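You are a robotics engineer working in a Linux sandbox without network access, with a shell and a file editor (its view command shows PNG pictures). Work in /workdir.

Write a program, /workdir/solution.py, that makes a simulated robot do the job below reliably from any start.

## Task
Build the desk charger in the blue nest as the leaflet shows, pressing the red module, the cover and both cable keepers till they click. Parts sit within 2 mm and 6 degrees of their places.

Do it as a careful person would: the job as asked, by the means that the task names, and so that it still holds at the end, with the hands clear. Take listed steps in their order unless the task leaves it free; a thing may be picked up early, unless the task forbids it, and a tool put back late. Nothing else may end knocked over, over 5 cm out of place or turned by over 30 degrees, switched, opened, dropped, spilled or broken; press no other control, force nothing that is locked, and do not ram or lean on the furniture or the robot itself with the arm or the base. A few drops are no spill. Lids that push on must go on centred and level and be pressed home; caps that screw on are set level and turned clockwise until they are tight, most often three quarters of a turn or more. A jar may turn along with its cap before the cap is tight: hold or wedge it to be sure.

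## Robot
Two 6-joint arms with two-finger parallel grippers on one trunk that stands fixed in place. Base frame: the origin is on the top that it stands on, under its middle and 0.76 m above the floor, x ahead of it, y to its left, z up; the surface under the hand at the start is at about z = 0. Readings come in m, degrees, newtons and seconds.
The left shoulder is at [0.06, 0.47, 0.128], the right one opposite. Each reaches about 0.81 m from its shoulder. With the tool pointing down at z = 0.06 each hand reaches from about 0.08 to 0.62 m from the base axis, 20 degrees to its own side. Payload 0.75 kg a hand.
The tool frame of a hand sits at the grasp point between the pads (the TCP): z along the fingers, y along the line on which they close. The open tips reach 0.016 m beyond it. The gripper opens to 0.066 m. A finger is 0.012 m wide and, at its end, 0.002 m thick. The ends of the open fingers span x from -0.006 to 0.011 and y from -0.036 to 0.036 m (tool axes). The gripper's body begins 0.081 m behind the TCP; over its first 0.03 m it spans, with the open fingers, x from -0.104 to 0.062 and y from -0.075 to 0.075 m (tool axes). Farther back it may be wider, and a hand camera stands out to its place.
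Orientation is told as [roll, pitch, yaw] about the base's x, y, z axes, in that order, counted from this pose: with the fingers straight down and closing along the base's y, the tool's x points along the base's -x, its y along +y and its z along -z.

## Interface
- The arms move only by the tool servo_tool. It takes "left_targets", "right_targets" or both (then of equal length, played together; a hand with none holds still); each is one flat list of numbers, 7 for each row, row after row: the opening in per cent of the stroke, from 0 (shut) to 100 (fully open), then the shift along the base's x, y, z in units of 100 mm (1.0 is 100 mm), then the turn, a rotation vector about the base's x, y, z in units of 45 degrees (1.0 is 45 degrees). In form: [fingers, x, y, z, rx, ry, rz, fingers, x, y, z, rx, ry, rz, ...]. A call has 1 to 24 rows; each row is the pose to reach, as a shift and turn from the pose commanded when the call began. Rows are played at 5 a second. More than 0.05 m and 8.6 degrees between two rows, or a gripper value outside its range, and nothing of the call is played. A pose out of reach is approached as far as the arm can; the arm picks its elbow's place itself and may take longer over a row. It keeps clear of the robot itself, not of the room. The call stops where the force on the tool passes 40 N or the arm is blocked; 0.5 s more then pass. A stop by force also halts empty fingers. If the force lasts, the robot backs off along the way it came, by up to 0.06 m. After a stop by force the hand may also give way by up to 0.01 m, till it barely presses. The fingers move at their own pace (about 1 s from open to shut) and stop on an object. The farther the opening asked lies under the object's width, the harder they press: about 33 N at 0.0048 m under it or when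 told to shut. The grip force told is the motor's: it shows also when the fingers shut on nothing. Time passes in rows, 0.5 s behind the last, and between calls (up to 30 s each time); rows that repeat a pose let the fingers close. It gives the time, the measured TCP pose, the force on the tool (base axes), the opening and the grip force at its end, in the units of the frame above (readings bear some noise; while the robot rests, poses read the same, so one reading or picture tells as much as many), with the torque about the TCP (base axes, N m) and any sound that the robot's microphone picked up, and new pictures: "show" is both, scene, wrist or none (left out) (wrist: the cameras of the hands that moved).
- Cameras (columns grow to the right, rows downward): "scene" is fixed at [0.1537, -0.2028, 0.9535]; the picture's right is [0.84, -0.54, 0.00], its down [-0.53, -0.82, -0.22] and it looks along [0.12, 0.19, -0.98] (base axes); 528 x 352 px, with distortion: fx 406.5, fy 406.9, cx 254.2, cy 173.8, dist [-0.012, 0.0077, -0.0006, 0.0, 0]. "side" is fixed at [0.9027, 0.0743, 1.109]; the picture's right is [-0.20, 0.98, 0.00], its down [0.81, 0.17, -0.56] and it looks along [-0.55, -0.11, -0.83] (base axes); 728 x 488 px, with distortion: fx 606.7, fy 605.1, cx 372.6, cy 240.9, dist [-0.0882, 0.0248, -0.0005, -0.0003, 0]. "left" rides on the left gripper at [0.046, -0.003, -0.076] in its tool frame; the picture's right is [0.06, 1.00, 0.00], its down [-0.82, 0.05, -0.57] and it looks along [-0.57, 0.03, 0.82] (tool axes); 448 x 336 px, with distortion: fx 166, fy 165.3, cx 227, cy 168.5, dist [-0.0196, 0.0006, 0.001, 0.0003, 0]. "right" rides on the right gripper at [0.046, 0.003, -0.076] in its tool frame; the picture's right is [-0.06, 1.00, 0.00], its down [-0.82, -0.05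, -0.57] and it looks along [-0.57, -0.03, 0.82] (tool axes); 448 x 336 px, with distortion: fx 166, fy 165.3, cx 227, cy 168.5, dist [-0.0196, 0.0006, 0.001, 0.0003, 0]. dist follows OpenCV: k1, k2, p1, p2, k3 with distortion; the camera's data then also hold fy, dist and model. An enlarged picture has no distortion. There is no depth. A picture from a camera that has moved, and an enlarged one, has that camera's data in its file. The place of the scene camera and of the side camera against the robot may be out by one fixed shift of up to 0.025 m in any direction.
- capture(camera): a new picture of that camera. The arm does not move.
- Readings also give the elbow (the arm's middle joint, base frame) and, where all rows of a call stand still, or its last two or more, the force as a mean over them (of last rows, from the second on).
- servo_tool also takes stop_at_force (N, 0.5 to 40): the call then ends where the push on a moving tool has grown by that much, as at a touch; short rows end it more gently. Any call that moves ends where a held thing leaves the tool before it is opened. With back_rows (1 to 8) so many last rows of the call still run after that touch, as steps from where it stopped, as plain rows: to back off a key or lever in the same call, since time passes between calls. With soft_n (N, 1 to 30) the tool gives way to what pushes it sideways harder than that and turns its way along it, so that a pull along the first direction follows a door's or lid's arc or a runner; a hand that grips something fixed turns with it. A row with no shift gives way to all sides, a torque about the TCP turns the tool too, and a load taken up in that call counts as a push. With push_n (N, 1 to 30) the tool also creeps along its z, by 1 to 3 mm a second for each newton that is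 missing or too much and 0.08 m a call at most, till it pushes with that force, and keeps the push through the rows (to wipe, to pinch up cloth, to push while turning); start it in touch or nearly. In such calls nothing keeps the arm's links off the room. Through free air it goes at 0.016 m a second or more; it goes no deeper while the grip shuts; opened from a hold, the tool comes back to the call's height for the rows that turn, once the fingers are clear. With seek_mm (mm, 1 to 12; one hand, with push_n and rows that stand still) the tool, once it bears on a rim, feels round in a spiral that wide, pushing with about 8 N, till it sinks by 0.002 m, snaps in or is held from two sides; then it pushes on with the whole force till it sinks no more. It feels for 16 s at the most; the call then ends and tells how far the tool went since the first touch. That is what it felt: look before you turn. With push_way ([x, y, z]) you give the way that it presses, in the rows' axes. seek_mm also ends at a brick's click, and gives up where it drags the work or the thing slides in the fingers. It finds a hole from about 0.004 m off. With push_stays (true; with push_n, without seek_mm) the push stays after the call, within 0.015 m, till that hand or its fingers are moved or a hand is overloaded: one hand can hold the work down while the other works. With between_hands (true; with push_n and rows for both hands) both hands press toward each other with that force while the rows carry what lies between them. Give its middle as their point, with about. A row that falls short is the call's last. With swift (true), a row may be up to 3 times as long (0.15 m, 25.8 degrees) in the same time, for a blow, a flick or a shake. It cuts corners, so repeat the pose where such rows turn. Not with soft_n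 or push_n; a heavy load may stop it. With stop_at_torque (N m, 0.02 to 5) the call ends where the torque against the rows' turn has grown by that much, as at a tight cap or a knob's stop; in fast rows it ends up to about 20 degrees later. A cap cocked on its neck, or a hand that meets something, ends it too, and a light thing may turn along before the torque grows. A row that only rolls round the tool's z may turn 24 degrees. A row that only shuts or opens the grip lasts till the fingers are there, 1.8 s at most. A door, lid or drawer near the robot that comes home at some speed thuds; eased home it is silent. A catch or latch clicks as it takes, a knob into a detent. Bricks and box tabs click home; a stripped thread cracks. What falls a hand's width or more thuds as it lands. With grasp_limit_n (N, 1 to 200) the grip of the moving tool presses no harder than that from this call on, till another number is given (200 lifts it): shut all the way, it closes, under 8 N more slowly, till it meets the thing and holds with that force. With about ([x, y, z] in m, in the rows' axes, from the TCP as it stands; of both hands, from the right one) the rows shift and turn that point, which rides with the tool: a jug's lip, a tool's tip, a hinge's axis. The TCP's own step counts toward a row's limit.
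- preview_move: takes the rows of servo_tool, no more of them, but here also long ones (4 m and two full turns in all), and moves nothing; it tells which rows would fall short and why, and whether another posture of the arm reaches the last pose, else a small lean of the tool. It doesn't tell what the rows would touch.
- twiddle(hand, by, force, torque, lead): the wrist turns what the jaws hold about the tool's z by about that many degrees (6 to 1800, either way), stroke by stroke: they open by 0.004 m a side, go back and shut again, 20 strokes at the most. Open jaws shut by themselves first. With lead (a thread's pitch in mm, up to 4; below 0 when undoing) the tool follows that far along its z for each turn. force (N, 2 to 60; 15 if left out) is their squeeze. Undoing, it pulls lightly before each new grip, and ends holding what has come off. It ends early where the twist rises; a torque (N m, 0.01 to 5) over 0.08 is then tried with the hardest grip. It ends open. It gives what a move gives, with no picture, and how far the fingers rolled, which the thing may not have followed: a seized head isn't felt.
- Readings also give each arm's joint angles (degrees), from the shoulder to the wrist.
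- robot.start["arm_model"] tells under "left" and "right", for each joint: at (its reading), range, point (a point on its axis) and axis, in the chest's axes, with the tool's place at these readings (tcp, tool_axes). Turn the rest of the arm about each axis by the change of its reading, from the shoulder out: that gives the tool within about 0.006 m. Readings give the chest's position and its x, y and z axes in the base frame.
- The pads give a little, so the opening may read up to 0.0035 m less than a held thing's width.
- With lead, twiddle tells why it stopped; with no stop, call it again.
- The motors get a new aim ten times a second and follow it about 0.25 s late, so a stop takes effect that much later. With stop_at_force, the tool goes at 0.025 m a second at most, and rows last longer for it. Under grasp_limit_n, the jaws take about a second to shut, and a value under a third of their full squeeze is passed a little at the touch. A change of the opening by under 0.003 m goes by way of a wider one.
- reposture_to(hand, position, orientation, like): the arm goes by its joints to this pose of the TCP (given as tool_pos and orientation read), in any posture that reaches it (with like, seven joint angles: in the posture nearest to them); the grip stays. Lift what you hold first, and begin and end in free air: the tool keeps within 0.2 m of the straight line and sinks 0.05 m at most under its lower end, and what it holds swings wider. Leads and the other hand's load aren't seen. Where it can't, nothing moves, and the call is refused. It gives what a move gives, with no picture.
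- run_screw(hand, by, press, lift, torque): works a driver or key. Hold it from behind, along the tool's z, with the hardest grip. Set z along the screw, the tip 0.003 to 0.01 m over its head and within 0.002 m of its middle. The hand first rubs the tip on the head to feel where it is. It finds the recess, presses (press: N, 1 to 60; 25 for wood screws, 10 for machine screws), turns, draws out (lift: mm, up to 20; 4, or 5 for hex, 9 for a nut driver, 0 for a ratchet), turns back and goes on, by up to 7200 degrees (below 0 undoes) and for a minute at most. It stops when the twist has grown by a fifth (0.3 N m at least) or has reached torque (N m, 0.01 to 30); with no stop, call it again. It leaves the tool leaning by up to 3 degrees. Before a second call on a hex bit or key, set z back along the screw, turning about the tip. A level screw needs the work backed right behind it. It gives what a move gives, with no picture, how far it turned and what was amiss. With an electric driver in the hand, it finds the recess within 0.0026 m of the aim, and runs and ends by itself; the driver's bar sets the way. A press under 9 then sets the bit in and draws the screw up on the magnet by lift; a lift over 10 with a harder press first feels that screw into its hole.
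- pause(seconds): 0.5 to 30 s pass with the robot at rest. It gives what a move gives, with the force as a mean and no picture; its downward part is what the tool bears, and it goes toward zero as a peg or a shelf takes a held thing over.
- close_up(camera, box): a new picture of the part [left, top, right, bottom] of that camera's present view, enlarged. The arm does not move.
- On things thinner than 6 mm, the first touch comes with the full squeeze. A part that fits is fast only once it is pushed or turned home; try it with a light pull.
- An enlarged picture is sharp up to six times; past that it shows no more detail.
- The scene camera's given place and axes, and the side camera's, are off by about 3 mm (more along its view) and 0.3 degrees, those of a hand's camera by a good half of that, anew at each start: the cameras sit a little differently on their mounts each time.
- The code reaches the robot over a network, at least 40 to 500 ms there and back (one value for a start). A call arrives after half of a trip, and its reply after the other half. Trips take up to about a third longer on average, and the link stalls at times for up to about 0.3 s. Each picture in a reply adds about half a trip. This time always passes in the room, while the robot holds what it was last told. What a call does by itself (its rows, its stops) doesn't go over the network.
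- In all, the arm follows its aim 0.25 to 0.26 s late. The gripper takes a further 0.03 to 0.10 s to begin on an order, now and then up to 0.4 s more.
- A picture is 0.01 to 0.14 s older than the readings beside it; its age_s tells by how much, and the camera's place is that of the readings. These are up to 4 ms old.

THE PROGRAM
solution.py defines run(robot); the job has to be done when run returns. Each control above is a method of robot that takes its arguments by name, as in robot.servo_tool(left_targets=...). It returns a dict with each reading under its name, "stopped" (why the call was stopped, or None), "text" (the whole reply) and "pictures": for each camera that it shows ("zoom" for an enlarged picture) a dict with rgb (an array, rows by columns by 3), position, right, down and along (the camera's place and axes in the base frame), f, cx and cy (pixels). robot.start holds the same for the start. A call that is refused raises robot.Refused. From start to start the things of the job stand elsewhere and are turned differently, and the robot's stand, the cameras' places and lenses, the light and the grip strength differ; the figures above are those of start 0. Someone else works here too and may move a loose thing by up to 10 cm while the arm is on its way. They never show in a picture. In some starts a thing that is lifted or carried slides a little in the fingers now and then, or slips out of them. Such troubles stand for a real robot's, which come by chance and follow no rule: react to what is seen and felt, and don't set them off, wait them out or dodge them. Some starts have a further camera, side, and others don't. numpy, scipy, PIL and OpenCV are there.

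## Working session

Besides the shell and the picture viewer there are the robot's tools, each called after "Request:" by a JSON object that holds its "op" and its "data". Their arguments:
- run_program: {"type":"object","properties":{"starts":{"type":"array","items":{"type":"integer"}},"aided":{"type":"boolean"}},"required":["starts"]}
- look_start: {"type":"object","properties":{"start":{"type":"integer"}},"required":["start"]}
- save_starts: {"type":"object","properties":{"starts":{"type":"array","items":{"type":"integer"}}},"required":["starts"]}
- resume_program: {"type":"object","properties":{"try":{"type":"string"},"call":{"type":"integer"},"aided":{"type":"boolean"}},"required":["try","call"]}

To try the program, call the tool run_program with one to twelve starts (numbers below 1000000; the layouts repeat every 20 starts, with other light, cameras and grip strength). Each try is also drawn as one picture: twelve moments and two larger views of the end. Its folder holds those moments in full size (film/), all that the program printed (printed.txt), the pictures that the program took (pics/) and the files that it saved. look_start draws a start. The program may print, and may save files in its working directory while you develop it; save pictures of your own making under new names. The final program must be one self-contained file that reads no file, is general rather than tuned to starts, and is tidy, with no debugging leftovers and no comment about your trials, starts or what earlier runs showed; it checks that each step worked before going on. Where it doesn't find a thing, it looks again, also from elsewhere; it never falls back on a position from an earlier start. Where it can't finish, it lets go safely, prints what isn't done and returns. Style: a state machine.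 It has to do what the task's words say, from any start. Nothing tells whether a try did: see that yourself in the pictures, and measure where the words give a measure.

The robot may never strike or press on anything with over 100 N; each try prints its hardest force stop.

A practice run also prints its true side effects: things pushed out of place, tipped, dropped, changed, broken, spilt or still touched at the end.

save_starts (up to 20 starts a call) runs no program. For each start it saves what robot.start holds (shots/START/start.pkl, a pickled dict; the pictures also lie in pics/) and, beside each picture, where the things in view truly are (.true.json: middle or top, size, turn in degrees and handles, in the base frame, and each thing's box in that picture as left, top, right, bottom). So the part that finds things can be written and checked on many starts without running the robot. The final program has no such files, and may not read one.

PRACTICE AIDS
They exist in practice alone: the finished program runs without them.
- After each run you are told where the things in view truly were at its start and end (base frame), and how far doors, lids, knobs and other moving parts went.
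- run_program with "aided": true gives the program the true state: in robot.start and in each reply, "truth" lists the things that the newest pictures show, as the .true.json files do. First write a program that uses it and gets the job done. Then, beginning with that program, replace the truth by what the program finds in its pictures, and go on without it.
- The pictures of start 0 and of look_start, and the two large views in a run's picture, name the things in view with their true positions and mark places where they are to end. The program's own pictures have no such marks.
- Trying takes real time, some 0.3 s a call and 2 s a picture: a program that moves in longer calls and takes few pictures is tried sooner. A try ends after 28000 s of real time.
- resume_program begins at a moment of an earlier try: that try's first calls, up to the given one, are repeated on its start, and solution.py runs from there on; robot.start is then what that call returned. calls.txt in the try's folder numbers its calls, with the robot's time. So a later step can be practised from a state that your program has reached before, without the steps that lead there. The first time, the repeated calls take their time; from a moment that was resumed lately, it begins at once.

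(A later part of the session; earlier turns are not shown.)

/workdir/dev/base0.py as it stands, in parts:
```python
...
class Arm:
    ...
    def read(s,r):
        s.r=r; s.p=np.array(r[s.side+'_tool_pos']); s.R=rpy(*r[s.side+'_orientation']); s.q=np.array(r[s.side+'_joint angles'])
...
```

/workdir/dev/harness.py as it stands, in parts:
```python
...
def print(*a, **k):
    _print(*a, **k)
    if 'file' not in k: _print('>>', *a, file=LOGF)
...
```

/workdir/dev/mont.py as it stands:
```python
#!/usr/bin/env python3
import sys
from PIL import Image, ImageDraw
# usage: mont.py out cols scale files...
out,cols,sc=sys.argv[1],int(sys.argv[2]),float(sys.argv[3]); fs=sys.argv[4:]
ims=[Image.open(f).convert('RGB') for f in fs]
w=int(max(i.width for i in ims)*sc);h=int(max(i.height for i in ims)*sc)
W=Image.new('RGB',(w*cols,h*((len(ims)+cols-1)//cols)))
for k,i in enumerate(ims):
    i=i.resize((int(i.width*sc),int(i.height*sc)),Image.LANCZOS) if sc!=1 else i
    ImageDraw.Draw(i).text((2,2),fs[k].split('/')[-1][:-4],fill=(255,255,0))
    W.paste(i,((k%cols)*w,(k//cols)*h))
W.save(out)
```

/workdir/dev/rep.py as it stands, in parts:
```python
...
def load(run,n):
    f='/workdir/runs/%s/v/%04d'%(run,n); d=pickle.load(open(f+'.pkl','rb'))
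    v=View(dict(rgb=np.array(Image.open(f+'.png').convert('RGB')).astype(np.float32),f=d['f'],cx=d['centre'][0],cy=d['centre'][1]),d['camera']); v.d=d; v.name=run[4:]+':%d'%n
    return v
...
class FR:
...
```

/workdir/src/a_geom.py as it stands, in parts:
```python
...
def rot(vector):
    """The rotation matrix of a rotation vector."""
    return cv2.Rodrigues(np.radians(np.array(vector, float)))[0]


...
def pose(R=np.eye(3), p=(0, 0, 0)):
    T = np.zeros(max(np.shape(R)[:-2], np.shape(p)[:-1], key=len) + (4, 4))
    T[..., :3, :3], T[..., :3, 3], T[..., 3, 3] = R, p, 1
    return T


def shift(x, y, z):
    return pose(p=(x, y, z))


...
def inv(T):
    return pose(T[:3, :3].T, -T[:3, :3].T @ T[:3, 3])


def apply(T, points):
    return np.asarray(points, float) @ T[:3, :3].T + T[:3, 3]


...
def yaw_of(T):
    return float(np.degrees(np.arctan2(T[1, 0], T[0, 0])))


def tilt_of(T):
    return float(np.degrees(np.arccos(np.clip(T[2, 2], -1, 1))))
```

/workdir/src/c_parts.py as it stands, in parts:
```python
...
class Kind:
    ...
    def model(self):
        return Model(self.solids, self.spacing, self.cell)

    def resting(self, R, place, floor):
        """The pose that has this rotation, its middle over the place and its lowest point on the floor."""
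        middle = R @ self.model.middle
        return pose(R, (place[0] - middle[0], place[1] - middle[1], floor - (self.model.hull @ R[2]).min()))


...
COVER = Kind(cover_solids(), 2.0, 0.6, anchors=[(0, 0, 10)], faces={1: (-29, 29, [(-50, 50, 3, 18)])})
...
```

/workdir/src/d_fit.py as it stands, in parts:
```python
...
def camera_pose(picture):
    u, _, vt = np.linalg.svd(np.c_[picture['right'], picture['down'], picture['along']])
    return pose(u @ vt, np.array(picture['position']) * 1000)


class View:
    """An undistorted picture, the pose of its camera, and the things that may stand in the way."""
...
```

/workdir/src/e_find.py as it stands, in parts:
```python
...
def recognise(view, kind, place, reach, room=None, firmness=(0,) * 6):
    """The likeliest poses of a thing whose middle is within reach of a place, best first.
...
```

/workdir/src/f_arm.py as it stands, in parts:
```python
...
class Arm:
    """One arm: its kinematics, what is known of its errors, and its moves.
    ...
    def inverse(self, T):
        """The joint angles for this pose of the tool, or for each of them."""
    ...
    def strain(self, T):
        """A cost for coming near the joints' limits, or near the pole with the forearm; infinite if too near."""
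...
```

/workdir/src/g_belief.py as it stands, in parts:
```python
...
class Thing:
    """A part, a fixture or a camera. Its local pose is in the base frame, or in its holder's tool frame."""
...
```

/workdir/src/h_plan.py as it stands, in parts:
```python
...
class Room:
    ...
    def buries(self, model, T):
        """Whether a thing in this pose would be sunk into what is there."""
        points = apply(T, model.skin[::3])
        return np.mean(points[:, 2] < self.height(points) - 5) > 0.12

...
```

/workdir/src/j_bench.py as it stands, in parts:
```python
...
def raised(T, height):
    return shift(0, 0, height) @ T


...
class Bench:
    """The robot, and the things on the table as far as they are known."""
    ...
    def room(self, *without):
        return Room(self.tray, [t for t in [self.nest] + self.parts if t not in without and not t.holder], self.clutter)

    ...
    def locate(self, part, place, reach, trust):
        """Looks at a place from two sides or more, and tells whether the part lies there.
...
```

View /tmp/a.png

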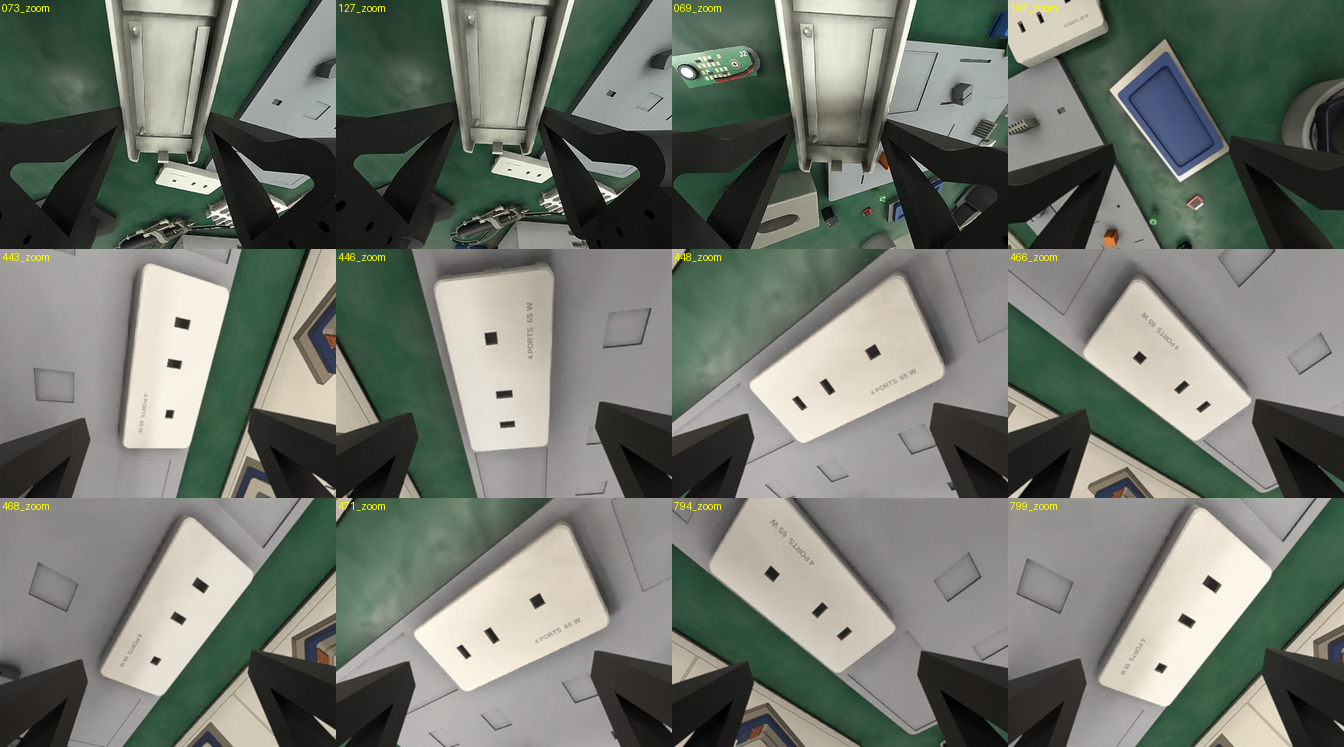

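```bash
cd /workdir && export OMP_NUM_THREADS=1 OPENBLAS_NUM_THREADS=1 && cat > dev/t_36.py <<'E'
exec(open('/workdir/dev/rep.py').read())
def raw(run,n):
    f='/workdir/runs/%s/pics/%03d_zoom'%(run,n); e=json.load(open(f+'.json')); e['rgb']=np.array(Image.open(f+'.png').convert('RGB')).astype(np.float32)
    v=View(e,camera_pose(e)); v.name=str(n); return v
A={s:Arm(FR,s) for s in ('left','right')}
if __name__=='__main__':
  for n in (73,127,201):
    v=raw('036_start1040',n); a=A['left']; T=v.camera@inv(a.mount); print(n,'q',a.inverse(T),'tool',T[:3,3],'strain',a.strain(T),[a.strain(T@shift(0,s,0)) for s in(50,-50)],[a.inverse(T@shift(0,s,0)) for s in(50,-50)])
  for n in (443,446,448,466,468,471,606,608,612,794,796,799):
    v=raw('036_start1041',n)
    r=recognise(v,COVER,np.array([457,-38,18.]),30,None)
    s=r[0]; pts=apply(s.T,COVER.model.skin[::3])
    print(n,apply(s.T,COVER.model.middle),'yaw %.0f tilt %.1f sup %.2f col %.2f score %.2f'%(yaw_of(s.T),tilt_of(s.T),s.support,s.colour,s.score),'buried %.2f'%np.mean(pts[:,2]<7),flush=True)
E
timeout 500 python dev/t_36.py; grep -h "adopt.*COVER" runs/03[345]*/log.txt | sed 's/.*sup/sup/' | tr '\n' ';'
```

```text
73 q [-77.1   66.3   15.37  -0.4   97.71  -3.75] tool [187.95 -94.82  94.8 ] strain inf [array(inf), array(inf)] [array([-72.13,  65.57,  16.88,  -0.45,  96.98,   1.22]), array([-82.01,  72.6 ,   2.86,  -0.35, 103.89,  -8.69])]
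127 q [-77.21  68.36  11.95  -0.53  98.45  -4.03] tool [ 187.59 -100.31   91.8 ] strain inf [array(inf), array(inf)] [array([-72.27,  67.24,  14.24,  -0.63,  97.33,   0.91]), array([-82.1 ,  74.37,   0.  ,  -0.43, 104.35,  -8.95])]
201 q [-76.61  58.54  30.96  -0.99  89.48  -4.15] tool [187.35 -79.96  90.78] strain 0.2083195810412616 [array(0.16), array(0.43)] [array([-71.5 ,  58.04,  32.06,  -1.08,  88.97,   0.97]), array([-81.66,  60.81,  26.51,  -0.9 ,  91.58,  -9.23])]
443 [457.22 -38.88  21.47] yaw -90 tilt 1.1 sup 0.71 col 0.95 score 0.41 buried 0.00
446 [454.08 -39.21  18.  ] yaw -90 tilt 0.4 sup 0.81 col 0.97 score 0.48 buried 0.00
448 [453.3  -40.61  15.68] yaw -90 tilt 6.6 sup 0.64 col 0.97 score 0.34 buried 0.11
466 [457.3  -37.96  14.94] yaw -90 tilt 10.0 sup 0.58 col 0.97 score 0.28 buried 0.16
468 [457.05 -38.09  22.15] yaw -90 tilt 1.1 sup 0.69 col 0.93 score 0.37 buried 0.00
471 [453.18 -40.51  15.36] yaw -90 tilt 6.6 sup 0.62 col 0.97 score 0.33 buried 0.13
606 [455.77 -38.03  18.92] yaw -90 tilt 1.8 sup 0.71 col 0.93 score 0.39 buried 0.00
608 [456.61 -38.83  21.55] yaw -90 tilt 0.4 sup 0.67 col 0.94 score 0.36 buried 0.00
612 [453.1  -41.51  15.9 ] yaw -90 tilt 6.3 sup 0.62 col 0.97 score 0.33 buried 0.10
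794 [454.84 -38.79  19.38] yaw -91 tilt 2.1 sup 0.77 col 0.97 score 0.45 buried 0.00
796 [453.09 -40.35  15.2 ] yaw -90 tilt 7.8 sup 0.62 col 0.97 score 0.32 buried 0.14
799 [456.85 -38.49  21.83] yaw -90 tilt 1.0 sup 0.71 col 0.94 score 0.39 buried 0.00
sup [0.82 0.83] z [13.75 14.49];sup [0.71 0.67] z [17.35 16.62];sup [0.76 0.7 ] z [16.69 17.22];sup [0.77 0.68] z [17.29 18.23];sup [0.78 0.71] z [17.76 18.63];sup [0.7  0.82] z [20.11 18.03];sup [0.63 0.68] z [18.09 16.94];sup [0.73 0.72] z [18.21 16.94];sup [0.72 0.65 0.73] z [17.82 18.22 19.38];sup [0.7  0.81] z [17.5 16.6];sup [0.69 0.78] z [19.17 16.83];sup [0.7  0.81] z [17.6  17.68];sup [0.67 0.69 0.69] z [18.44 20.33 20.26];sup [0.67 0.72] z [18.75 20.19];sup [0.77 0.71] z [16.38 17.16];sup [0.81 0.72] z [18.06 17.8 ];sup [0.76 0.58] z [22.5  21.59];sup [0.66 0.77] z [16.92 18.9 ];sup [0.75 0.76] z [17.76 18.54];sup [0.82 0.7 ] z [19.65 21.41];sup [0.73 0.79] z [13.28 14.06];sup [0.71 0.66] z [17.  16.5];sup [0.71 0.66] z [17.46 17.39];sup [0.69 0.68] z [17.8  18.06];sup [0.75 0.74 0.74] z [17.19 18.07 17.6 ];sup [0.69 0.66] z [16.21 16.49];sup [0.76 0.69] z [17.29 17.74];sup [0.77 0.66] z [17.78 17.77];sup [0.73 0.72] z [17.34 19.29];sup [0.64 0.75] z [19.8  21.34];sup [0.71 0.8 ] z [19.06 16.38];sup [0.7  0.74 0.75] z [18.2  18.74 19.55];sup [0.66 0.74] z [17.43 18.63];sup [0.74 0.67] z [17.03 18.37];sup [0.68 0.71] z [18.13 18.14];sup [0.64 0.55 0.69 0.71] z [19.05 18.56 19.87 20.41];sup [0.66 0.68 0.8 ] z [18.77 18.32 19.72];
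```

```bash
cd /workdir && export OMP_NUM_THREADS=1 OPENBLAS_NUM_THREADS=1 && cat > dev/t_41.py <<'E'
__name__='x'; exec(open('/workdir/dev/t_36.py').read())
def loc(views,place,tray,kind=COVER,verbose=True):
    b=Bench(FR); b.tray.local=tray; b.nest.local=shift(160,-43,0); a=b.arms[1]; b.arm=a; it=iter(views)
    def view_of(*k):
        v=next(it); a.joints=a.inverse(v.camera@inv(a.mount)); return View(v.picture,v.camera,a.camera)
    b.view_of=view_of; b.adopt=lambda part,vs,ss: print('  adopt',len(vs),[(round(apply(s.T,kind.model.middle)[2],1),round(tilt_of(s.T),1)) for s in ss])
    part=Thing(kind,kind.resting(rot(Z*-90),place,9)); b.parts.append(part); room=b.room(part)
    def w(*k):
        r=W(*k)
        for m,rv in r[:2]*verbose: print('   %.2f'%m,'yaw %.0f'%yaw_of(rv[-1].T),' '.join('[z%.1f t%.1f s%.2f%s]'%(apply(s.T,kind.model.middle)[2],tilt_of(s.T),s.support,' BURIED'*bool(room.buries(kind.model,s.T))) for s in rv))
        return r
    globals()['weighed']=w
    try: print('  ->',b.locate(part,place,14,0.0),flush=True)
    except StopIteration: print('  -> wants another view',flush=True)
W=weighed
if sys.argv[1:]==['go']:
  for ns in ((443,446,448),(466,468,471),(606,608,612),(629,631,634),(771,773,776),(794,796,799)):
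    print(ns); loc([raw('036_start1041',n) for n in ns],np.array([457,-38,18.]),pose(rot(Z*-90),(394,-23,0)))
E
timeout 560 python dev/t_41.py go
```

```text
(443, 446, 448)
   0.41 yaw -90 [z21.5 t1.2 s0.71]
   0.31 yaw 90 [z22.1 t2.1 s0.60]
   0.89 yaw -90 [z21.5 t1.2 s0.70] [z18.0 t0.5 s0.81]
   0.67 yaw 90 [z24.4 t2.6 s0.61] [z17.7 t0.2 s0.65]
  adopt 2 [(np.float64(21.5), 1.2), (np.float64(18.0), 0.5)]
  -> True
(466, 468, 471)
   0.41 yaw -90 [z18.4 t2.0 s0.70]
   0.33 yaw 90 [z17.7 t2.8 s0.61]
   0.78 yaw -90 [z18.5 t1.9 s0.70] [z22.2 t1.2 s0.69]
   0.60 yaw 90 [z17.7 t2.7 s0.61] [z22.5 t1.7 s0.58]
  adopt 2 [(np.float64(18.5), 1.9), (np.float64(22.2), 1.2)]
  -> True
(606, 608, 612)
   0.43 yaw -90 [z18.9 t1.8 s0.75]
   0.32 yaw 90 [z18.4 t2.2 s0.62]
   0.79 yaw -90 [z19.0 t1.8 s0.75] [z21.7 t0.5 s0.66]
   0.59 yaw 90 [z18.4 t2.1 s0.62] [z21.9 t0.6 s0.57]
  adopt 2 [(np.float64(19.0), 1.8), (np.float64(21.7), 0.5)]
  -> True
(629, 631, 634)
   0.44 yaw -91 [z19.6 t1.9 s0.76]
   0.32 yaw 90 [z19.4 t2.0 s0.61]
   0.80 yaw -90 [z19.6 t1.8 s0.76] [z21.4 t0.3 s0.67]
   0.58 yaw 90 [z19.3 t2.2 s0.62] [z21.3 t0.3 s0.56]
  adopt 2 [(np.float64(19.6), 1.8), (np.float64(21.4), 0.3)]
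  -> True
(771, 773, 776)
   0.47 yaw -90 [z19.3 t2.4 s0.77]
   0.36 yaw 90 [z19.0 t2.6 s0.65]
   0.83 yaw -90 [z19.4 t2.3 s0.77] [z23.1 t1.5 s0.68]
   0.64 yaw 89 [z19.1 t2.5 s0.65] [z25.8 t3.3 s0.58]
  adopt 2 [(np.float64(19.4), 2.3), (np.float64(23.1), 1.5)]
  -> True
(794, 796, 799)
   0.45 yaw -90 [z19.4 t2.1 s0.77]
   0.35 yaw 90 [z19.0 t2.4 s0.64]
   0.85 yaw -90 [z19.4 t2.1 s0.77] [z19.2 t1.4 s0.68]
   0.65 yaw 90 [z19.0 t2.4 s0.65] [z18.7 t1.3 s0.57]
  adopt 2 [(np.float64(19.4), 2.1), (np.float64(19.2), 1.4)]
  -> True
```

```bash
cd /workdir && export OMP_NUM_THREADS=1 OPENBLAS_NUM_THREADS=1 && cat > dev/t_41b.py <<'E'
exec(open('/workdir/dev/t_41.py').read())
for ns in ((443,446,448),(466,468,471),(606,608,612),(629,631,634),(771,773,776)):
    vs=[raw('036_start1041',n) for n in ns]
    print(ns); loc(vs,np.array([457,-38,18.]),pose(rot(Z*-90),(394,-23,0)),verbose=False) if 0 else None
    for v in vs: v.camera=raised(v.camera,-4)
    loc(vs,np.array([457,-38,18.]),pose(rot(Z*-90),(394,-23,0)),verbose=ns[0]==443)
E
timeout 560 python dev/t_41b.py
```

```text
(443, 446, 448)
   0.41 yaw -90 [z17.5 t1.2 s0.71]
   0.32 yaw 90 [z20.5 t2.6 s0.61]
   0.89 yaw -90 [z17.6 t1.2 s0.71] [z14.1 t0.6 s0.82 BURIED]
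   0.68 yaw 90 [z18.1 t2.1 s0.60] [z14.3 t0.3 s0.69 BURIED]
   1.31 yaw -90 [z17.5 t1.4 s0.69] [z14.1 t0.6 s0.82 BURIED] [z14.8 t1.3 s0.74 BURIED]
   1.05 yaw 90 [z18.1 t2.1 s0.60] [z14.3 t0.3 s0.69 BURIED] [z14.1 t1.5 s0.68 BURIED]
  -> False
(466, 468, 471)
  -> False
(606, 608, 612)
  -> False
(629, 631, 634)
  adopt 2 [(np.float64(15.8), 1.8), (np.float64(17.4), 0.3)]
  -> True
(771, 773, 776)
  -> False
```

```bash
cd /workdir && grep -l "pop" runs/*/log.txt | head -20; grep -h SOUND runs/*/log.txt | sed 's/SOUND [0-9]*//' | sort | uniq -c | sort -rn | cut -c1-220; echo; grep -c " press t=" runs/0[23]*/log.txt | grep -v ":0"
```

```text
runs/032_start325/log.txt
    428     {'heard': 'snap'}
      1     {'heard': 'thud'}
      1     {'heard': 'pop'}

runs/023_start101/log.txt:1
runs/023_start105/log.txt:2
runs/026_start143/log.txt:3
runs/026_start149/log.txt:1
runs/026_start153/log.txt:1
runs/027_start203/log.txt:1
runs/028_start239/log.txt:1
runs/029_start243/log.txt:1
runs/031_start300/log.txt:1
runs/034_start1017/log.txt:1
runs/035_start1031/log.txt:1
```

```bash
cd /workdir && grep -n -E "SOUND|>>" runs/032_start325/log.txt | cut -c1-120; grep -n -B16 -A30 "'pop'" runs/032_start325/log.txt | grep -v "track" | cut -c1-150; for r in 034_start1017 035_start1031 026_start143 023_start105; do echo == $r; grep -B32 -A14 " press t=" runs/$r/log.txt | grep -E "STATE|SOUND|bear|misfit" | cut -c1-110 | uniq; done
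```

```text
38:>> lower housing: it is no longer where it was seen
190:>> PRACTICE DROP light guide over [ 186. -130.   71.]
193:>> light guide: it has slipped out of the fingers
622:>> red module: it does not go in
690:   SOUND 488 {'heard': 'snap'}
692:   SOUND 489 {'heard': 'pop'}
932:>> top cover: something is in the way of the fingers
981:>> top cover: the fingers did not close on it as planned
1053:   SOUND 708 {'heard': 'snap'}
1092:>> PRACTICE DROP first cable keeper way [ 220. -219.   99.]
1093:   SOUND 733 {'heard': 'thud'}
1096:>> first cable keeper: it has slipped out of the fingers
1156:   SOUND 796 {'heard': 'snap'}
1207:   SOUND 831 {'heard': 'snap'}
1238:>> The charger is built.
1239:>> END done 11 calls 844 t=1498 real=3308 cpu=218
679-     mv 482 l free to [ 184.65 -108.48   64.85] miss [ 0.06  1.38 -3.81] F [ 1.1 -4.7 -2.1] w 24.8
684-STATE 483 red module insert t=876 real=1954
685-     mv 484 l cont to [ 184.6  -108.96   66.07] miss [ 0.02  0.99 -1.11] F [-0.3  1.6 -2. ] w 24.8
686-     mv 485 l free to [ 184.46 -109.28   66.5 ] miss [-0.12  0.67 -0.68] F [-0.7  1.8 -1. ] w 24.8
687-     mv 486 l cont to [ 184.4  -110.11   60.64] miss [-0.16 -0.15 -0.55] F [-2.9  7.3 -0.8] w 24.8
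688-   misfit [-0.16  0.1   0.44  0.04 -0.11  0.05]
689-     mv 487 l cont to [ 185.07 -110.9    60.53] miss [ 0.51 -0.94  1.35] F [ 0.8 -1.4  0.6] w 24.8
690-   SOUND 488 {'heard': 'snap'}
691-   bear 3 [ 185.14 -110.59   60.41] F [-0.9  2.5  8.8]
692:   SOUND 489 {'heard': 'pop'}
693-     mv 489 l cont to [ 185.13 -110.69   60.54] miss [-0.  -0.1  0.1] F [-1.   1.6 -0.4] w 24.8
694-     mv 491 l cont to [ 185.88 -109.53   69.24] miss [-0.14  1.31 -3.24] F [ 0.8 -1.2 -1.3] w 30.8
695-     mv 492 l free to [ 185.48 -108.19   81.1 ] miss [-0.4   1.34 -4.14] F [-1.3  2.1 -1.5] w 30.8
696-STATE 492 red module check t=891 real=1993
697-     mv 493 l free to [ 167.65 -114.89   93.19] miss [-1.86  0.12  0.47] F [ 0.3 -4.3 -0.3] w 65.6
702-     mv 495 l free to [ 172.86 -107.01   92.73] miss [0.5  0.28 0.49] F [-0.1  7.9 -0.6] w 65.6
707-   misfit [ 0.   -0.32  0.91 -0.12  0.74  0.73]
708-STATE 496 red module accept t=899 real=2010
709-STATE 496 mains inlet find t=899 real=2010
710-     mv 497 l free to [407.01  81.25  70.23] miss [ 1.04 -0.76  1.33] F [-3.6  4.8 -1.7] w 65.6
711-     mv 499 l free to [413.38  98.94  69.64] miss [ 1.54  1.46 -0.27] F [ 0.6 -1.5 -0.6] w 65.6
712-   adopt 0500 INLET [411.56  84.38  10.52] yaw 29.6 tilt 0.4 sup [0.7  0.65] z [10.23 11.19]
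713-   misfit [ 215.46 -135.64  -22.75    0.09    0.34  -37.91]
714-STATE 500 mains inlet choose t=908 real=2027
715-   plan 0.74 left w 26.0 final lean 0/0 tip [-3.  -0.  13.5] goal [203.78 -62.72  23.12]
716-STATE 500 mains inlet pick t=908 real=2028
717-     mv 501 l free to [410.36  84.96  60.04] miss [-1.19  0.48 -1.49] F [-0.8 -0.2 -0.1] w 34.9
719-     mv 503 l free to [409.55  84.45  46.48] miss [-1.75 -0.51  0.96] F [-9.1  8.4 -1.9] w 34.9
720-     mv 504 l free to [413.59  84.91  46.7 ] miss [ 2.29 -0.04  1.19] F [-2.5  4.2 -0.6] w 34.9
721-     mv 505 l free to [410.45  85.32  44.5 ] miss [-0.85  0.37 -1.01] F [-3.2  4.1 -1.9] w 34.9
722-     mv 506 l free to [411.02  85.72  28.56] miss [-0.29  0.79 -0.95] F [-1.6  2.2 -1.6] w 34.9
== 034_start1017
   misfit [ 1.74 -0.1   9.   -0.06 -0.53 -0.06]
   misfit [0.5  2.27 7.54 0.09 0.16 0.03]
   misfit [ 2.06  2.54  7.15  0.17 -0.15  0.13]
   misfit [ 0.91  2.    7.26  0.16 -0.15  0.23]
   misfit [-1.38  0.26  3.81  0.31  0.45 -0.08]
   bear 3 [170.84 -49.25  61.41] F [0.6 0.9 8.5]
   bear 6 [170.74 -49.35  61.31] F [1.4 2.5 9.7]
   misfit [ 0.46 -0.21  1.87 -3.4   0.42 -0.02]
STATE 406 top cover check t=926 real=1712
   misfit [-0.03 -0.15  1.42 -0.79 -0.16  0.07]
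STATE 410 top cover press t=934 real=1724
   SOUND 416 {'heard': 'snap'}
   bear 5 [168.74 -45.99  67.44] F [1.1 4.4 9.2]
== 035_start1031
STATE 392 top cover insert t=729 real=1370
   misfit [ 0.14 -0.76  7.25 -0.2  -0.07  0.09]
   misfit [ 0.65  1.05  3.25  0.72  0.2  -0.02]
   misfit [ 0.75  0.73 -0.26  0.62  0.21 -0.03]
   bear 3 [190.79  66.5   57.92] F [ 1.6 -1.8  8.8]
   bear 6 [190.69  66.7   57.62] F [-0.2  2.3  9.1]
   misfit [-0.38  0.05  0.46 -2.1   0.08 -0.02]
STATE 405 top cover check t=755 real=1455
   misfit [ 0.73 -0.27  2.28 -1.24 -0.77  0.14]
STATE 409 top cover press t=761 real=1465
   SOUND 414 {'heard': 'snap'}
   bear 5 [197.15  63.09  67.83] F [-1.7  4.8  8.4]
== 026_start143
STATE 507 top cover recover t=1079 real=1685
STATE 508 top cover carry t=1083 real=1691
STATE 509 top cover put_down t=1085 real=1695
STATE 515 top cover review t=1097 real=1710
STATE 533 top cover inspect t=1118 real=1734
   misfit [-0.89  0.35  0.63  1.98  0.51  0.17]
STATE 540 top cover find t=1136 real=1752
   misfit [ 0.5  -0.33 -0.02 -2.39 -0.93 -0.31]
STATE 544 top cover press t=1144 real=1763
   bear 5 [172.31 -92.48  67.38] F [ 0.2 -1.5  7.7]
   bear 10 [172.31 -92.48  67.38] F [ 0.5  4.5 13.3]
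   bear 16 [172.22 -92.59  67.37] F [-0.4  0.1 19.4]
   bear 22 [172.22 -92.59  67.37] F [ 1.4  6.5 27.2]
   bear 28 [172.22 -92.59  67.37] F [ 0.8  4.7 28.2]
STATE 577 top cover recover t=1209 real=1840
STATE 578 top cover carry t=1213 real=1845
STATE 579 top cover put_down t=1215 real=1849
STATE 585 top cover review t=1226 real=1866
STATE 603 top cover inspect t=1247 real=1892
STATE 610 top cover find t=1266 real=1912
   misfit [-0.48  0.35  2.4  -2.28  1.21 -0.79]
STATE 614 top cover press t=1274 real=1923
   bear 5 [173.56 -92.11  69.75] F [-0.5  1.3 11.5]
   bear 10 [173.56 -92.2   69.65] F [-0.7  0.9 16.5]
   bear 16 [173.56 -92.2   69.65] F [-2.1 -5.1 19.8]
   bear 22 [173.56 -92.2   69.65] F [ 0.3  3.  28.3]
   bear 28 [173.56 -92.2   69.65] F [-0.6  1.9 34.7]
STATE 650 top cover insert t=1345 real=2018
   misfit [ 0.29 -0.47  3.35  0.02 -0.01 -0.01]
   bear 4 [165.78 -93.61  55.  ] F [ 1.5 -0.1  9.8]
   bear 9 [165.68 -93.82  54.7 ] F [-1.1 -1.2 13.7]
   bear 15 [165.68 -93.92  53.61] F [ 0.   3.5 16.4]
   misfit [-1.26  0.16 -0.64 -0.77 -1.15 -0.21]
STATE 661 top cover check t=1366 real=2054
   misfit [-0.15  1.34  0.06 -1.52 -1.64  0.04]
STATE 665 top cover press t=1373 real=2062
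   bear 5 [173.44 -91.45  67.33] F [1.8 3.4 9.9]
   bear 10 [173.35 -91.36  67.33] F [ 0.7  3.2 15.5]
   bear 16 [173.35 -91.46  67.33] F [ 0.5  2.3 22.8]
   bear 22 [173.35 -91.46  67.32] F [ 0.3  2.6 28.3]
   bear 28 [173.35 -91.46  67.23] F [ 2.3  5.3 35.8]
== 023_start105
STATE 264 red module insert t=544 real=836
   misfit [-0.5  -1.64  2.82 -0.18  0.2   0.18]
   bear 4 [ 186.8  -106.97   56.83] F [-3.2  6.8  9.6]
   bear 9 [ 186.75 -106.64   56.77] F [-1.   2.  12.9]
   bear 15 [ 186.57 -106.31   56.72] F [-2.1 -1.1 17.9]
   misfit [ 0.1  -0.31  1.07 -1.38 -1.04 -1.08]
STATE 275 red module check t=563 real=891
   misfit [-0.12 -0.41  0.54 -0.39  0.19 -1.54]
STATE 279 red module press t=569 real=903
   SOUND 284 {'heard': 'snap'}
   misfit [-0.75 -0.41  5.67  0.04  0.4   0.11]
   misfit [-0.15 -1.01  6.06  0.08  0.18  0.11]
STATE 1074 top cover insert t=1963 real=2680
   misfit [-0.06  0.53  5.76  0.16  0.24 -0.12]
STATE 1077 top cover insert t=1969 real=2687
   misfit [-0.83  0.18  4.46  0.07  0.34 -0.4 ]
   bear 4 [ 185.23 -105.16   58.68] F [ 0.9 -3.8  8. ]
   bear 9 [ 185.14 -105.16   58.58] F [-0.1  0.3 11.1]
   bear 15 [ 185.03 -105.26   58.48] F [ 1.3  4.7 19.3]
   misfit [-0.86 -0.49  2.62 -0.23 -2.76 -0.28]
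STATE 1088 top cover check t=1987 real=2723
   misfit [-0.85  0.12  2.83 -1.31 -2.88 -0.27]
STATE 1092 top cover press t=1993 real=2729
   bear 5 [ 192.17 -112.56   72.3 ] F [-0.4 -0.3  8.9]
   bear 10 [ 191.38 -112.88   72.32] F [ 0.7 -0.3 11.6]
   bear 16 [ 190.38 -113.29   72.27] F [ 0.9 -0.4 17.2]
   bear 22 [ 189.66 -113.59   72.5 ] F [ 1.5 -4.7 24.1]
   bear 28 [ 189.21 -113.69   72.24] F [ 2.1 -2.4 27.2]
```

```bash
cd /workdir && P=runs/036_start1040/pics; python dev/mont.py /tmp/a.png 3 1.0 $P/620_zoom.png $P/622_zoom.png $P/642_zoom.png $P/652_zoom.png $P/655_zoom.png $P/668_zoom.png $P/670_zoom.png $P/672_zoom.png
```

```text
(no output)
```

View /tmp/a.png

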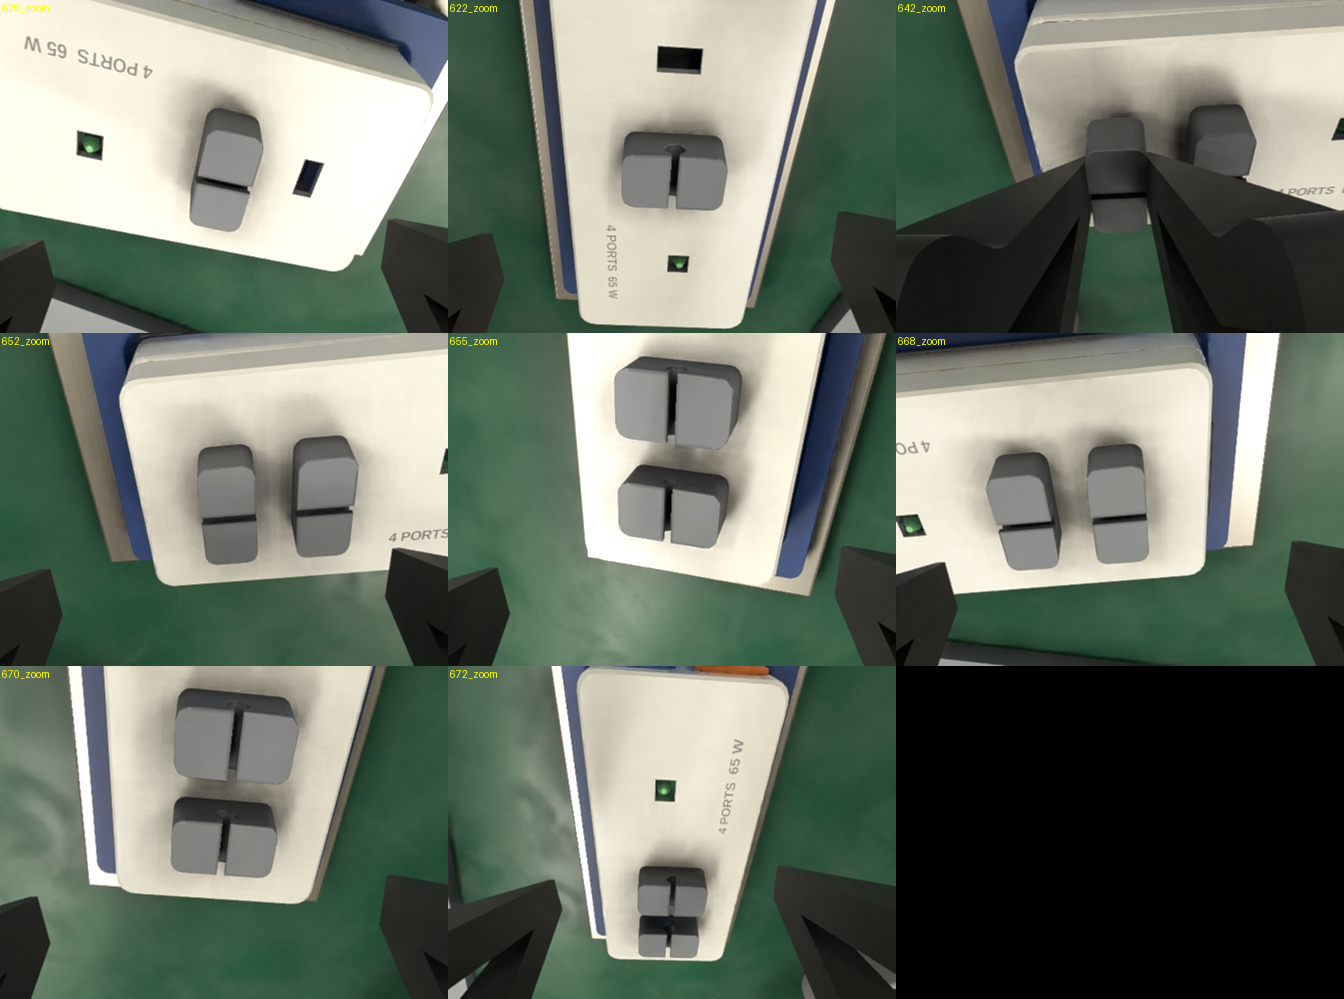

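```bash
cd /workdir && export OMP_NUM_THREADS=1 OPENBLAS_NUM_THREADS=1 && python - <<'E'
import pickle,glob
for f in sorted(glob.glob('runs/032_start325/v/*.pkl'))[-1:]:
    for t in pickle.load(open(f,'rb'))['truth'][:3]: print(t)
import collections,os
rows=collections.defaultdict(list)
for d in sorted(glob.glob('runs/0[23]*')):
    fs=sorted(glob.glob(d+'/v/*.pkl'))
    if not fs: continue
    T=pickle.load(open(fs[-1],'rb')).get('truth')
    for t in T or []:
        if t['name'] in('top cover','cable keeper','control module','lower housing'): rows[t['name']].append(round(t['centre'][2]*1000,1))
for k,v in rows.items(): print(k,sorted(collections.Counter(v).items()))
for f in sorted(glob.glob('runs/032_start325/v/*.pkl')):
    n=int(os.path.basename(f)[:4])
    if n in(494,496) or n>835:
        print(n,[(t['name'][:9],[round(x*1000,1) for x in t['centre']],t.get('tilt')) for t in pickle.load(open(f,'rb'))['truth'] if t['name'] in('control module','main board')])
E
cat dev/faults.py | head -40; for f in runs/032_start325/printed.txt; do tail -3 $f; done
```

```text
{'name': 'assembly nest', 'centre': [0.188, -0.106, 0.011], 'size': [0.16, 0.09, 0.021], 'yaw': -112.0, 'tilt': 0, 'foot_top_z': [0.0, 0.021]}
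{'name': 'lower housing', 'centre': [0.188, -0.107, 0.026], 'size': [0.112, 0.058, 0.02], 'yaw': -112.0, 'tilt': 0, 'foot_top_z': [0.016, 0.036]}
{'name': 'main board', 'centre': [0.188, -0.107, 0.033], 'size': [0.072, 0.046, 0.022], 'yaw': -112.0, 'tilt': 0, 'foot_top_z': [0.022, 0.044]}
lower housing [(26.0, 100), (29.0, 1)]
control module [(3.0, 21), (18.0, 4), (25.0, 1), (34.0, 1), (35.0, 72), (36.0, 1), (38.0, 1)]
top cover [(13.0, 2), (18.0, 17), (41.0, 1), (42.0, 70), (51.0, 1), (52.0, 3), (53.0, 4), (54.0, 1), (55.0, 1), (75.0, 1)]
cable keeper [(7.0, 5), (8.0, 29), (11.0, 4), (19.0, 1), (20.0, 25), (57.0, 137), (60.0, 1)]
494 [('main boar', [187.0, -106.0, 33.0], 0), ('control m', [183.0, -117.0, 36.0], 0)]
496 [('main boar', [187.0, -106.0, 33.0], 0), ('control m', [183.0, -117.0, 36.0], 0)]
838 [('main boar', [188.0, -107.0, 33.0], 0), ('control m', [183.0, -118.0, 36.0], 0)]
840 [('main boar', [188.0, -107.0, 33.0], 0), ('control m', [183.0, -118.0, 36.0], 0)]
842 [('main boar', [188.0, -107.0, 33.0], 0), ('control m', [183.0, -118.0, 36.0], 0)]

# practice of the recovery: the harness lets parts go on the way
FAULTS = {}
def plan_faults():
    rng = np.random.default_rng(int(abs(sum(ROBOT.start['left_tool_pos']) * 1e4 + ROBOT.start['pictures']['scene']['f'] * 10)))
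    for k in rng.choice(len(STEPS), CONFIG.get('drops', 2), replace=False):
        FAULTS[STEPS[k].name] = rng.choice(['way', 'over']), rng.uniform(0.1, 0.8), rng.normal(0, 6, 2)
    FAULTS['planned'] = True
def drop(job, how):
    arm = job.bench.arm
    print('PRACTICE DROP', job.step.name, how, job.part.middle.round())
    arm.grip(job.plan.width + 6); arm.grip(0)
@wrap(Job, 'carry')
def _(old, job):
    if not FAULTS: plan_faults()
    f = FAULTS.get(job.step.name)
    if f and job.plan.final:
        del FAULTS[job.step.name]
        arm = job.bench.arm
        goal = job.tool_for(raised(job.seat(), job.hover()))
        if f[0] == 'way':
            mid = nudged(arm.pose, gap(goal, arm.pose) * f[1]); mid[2, 3] = max(arm.pose[2, 3], goal[2, 3]) + 15
            if np.isfinite(arm.strain(mid)): job.bench.go(mid)
        else:
            job.bench.go(shift(*f[2], 5) @ goal)
        drop(job, f[0])
    return old(job)
first cable keeper: it has slipped out of the fingers
The charger is built.
END done 11 calls 844 t=1498 real=3308 cpu=218
```

```bash
cd /workdir; ls; ls src dev bak; wc -l src/*.py solution.py; diff solution.py bak/final_036.py && echo same
```

```text
bak
dev
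pics
runs
shots
solution.py
src
start0
bak:
final_036.py
src_a
src_b
src_c
src_d
src_e
src_f
src_g
src_h
src_i
src_j
src_k
src_l
src_m

dev:
P.json
base0.py
cad.py
cad2.py
cad_bak1.py
cal.py
data7.py
e1.py
e2.py
e3.py
e4.py
e5.py
e6.py
e7.py
ed.py
fake.py
faults.py
harness.py
ins.py
lab.py
lay0.pkl
lay1.pkl
lay10.pkl
lay11.pkl
lay12.pkl
lay13.pkl
lay14.pkl
lay15.pkl
lay16.pkl
lay17.pkl
lay18.pkl
lay19.pkl
lay2.pkl
lay3.pkl
lay4.pkl
lay5.pkl
lay6.pkl
lay7.pkl
lay8.pkl
lay9.pkl
lg.sh
lint.py
lsp.py
mk.py
mont.py
mv.py
nest_poses.pkl
pano7.py
pecks.py
pole.py
rep.py
replay.py
sink.py
slips.py
stat.py
t3.py
t6.py
t7.py
t_36.py
t_41.py
t_41b.py
t_bright.py
t_bright2.py
t_dark.py
t_fit.py
t_fix.py
t_lay.py
t_loc.py
t_pano.py
t_plan.py
t_plan2.py
t_rec.py
t_rel.py
t_scan.py
t_slip.py
t_slip2.py
t_toll.py
t_tum.py
t_tum2.py
tr.py
tune.py
tune2.py
x1.py
x2.py
x3.py
x4.py

src:
a_geom.py
b_model.py
c_parts.py
d_fit.py
e_find.py
f_arm.py
g_belief.py
h_plan.py
j_bench.py
k_job.py
   106 src/a_geom.py
   193 src/b_model.py
   182 src/c_parts.py
   266 src/d_fit.py
   268 src/e_find.py
   228 src/f_arm.py
   206 src/g_belief.py
   305 src/h_plan.py
   444 src/j_bench.py
   544 src/k_job.py
  2742 solution.py
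  5484 total
same
```

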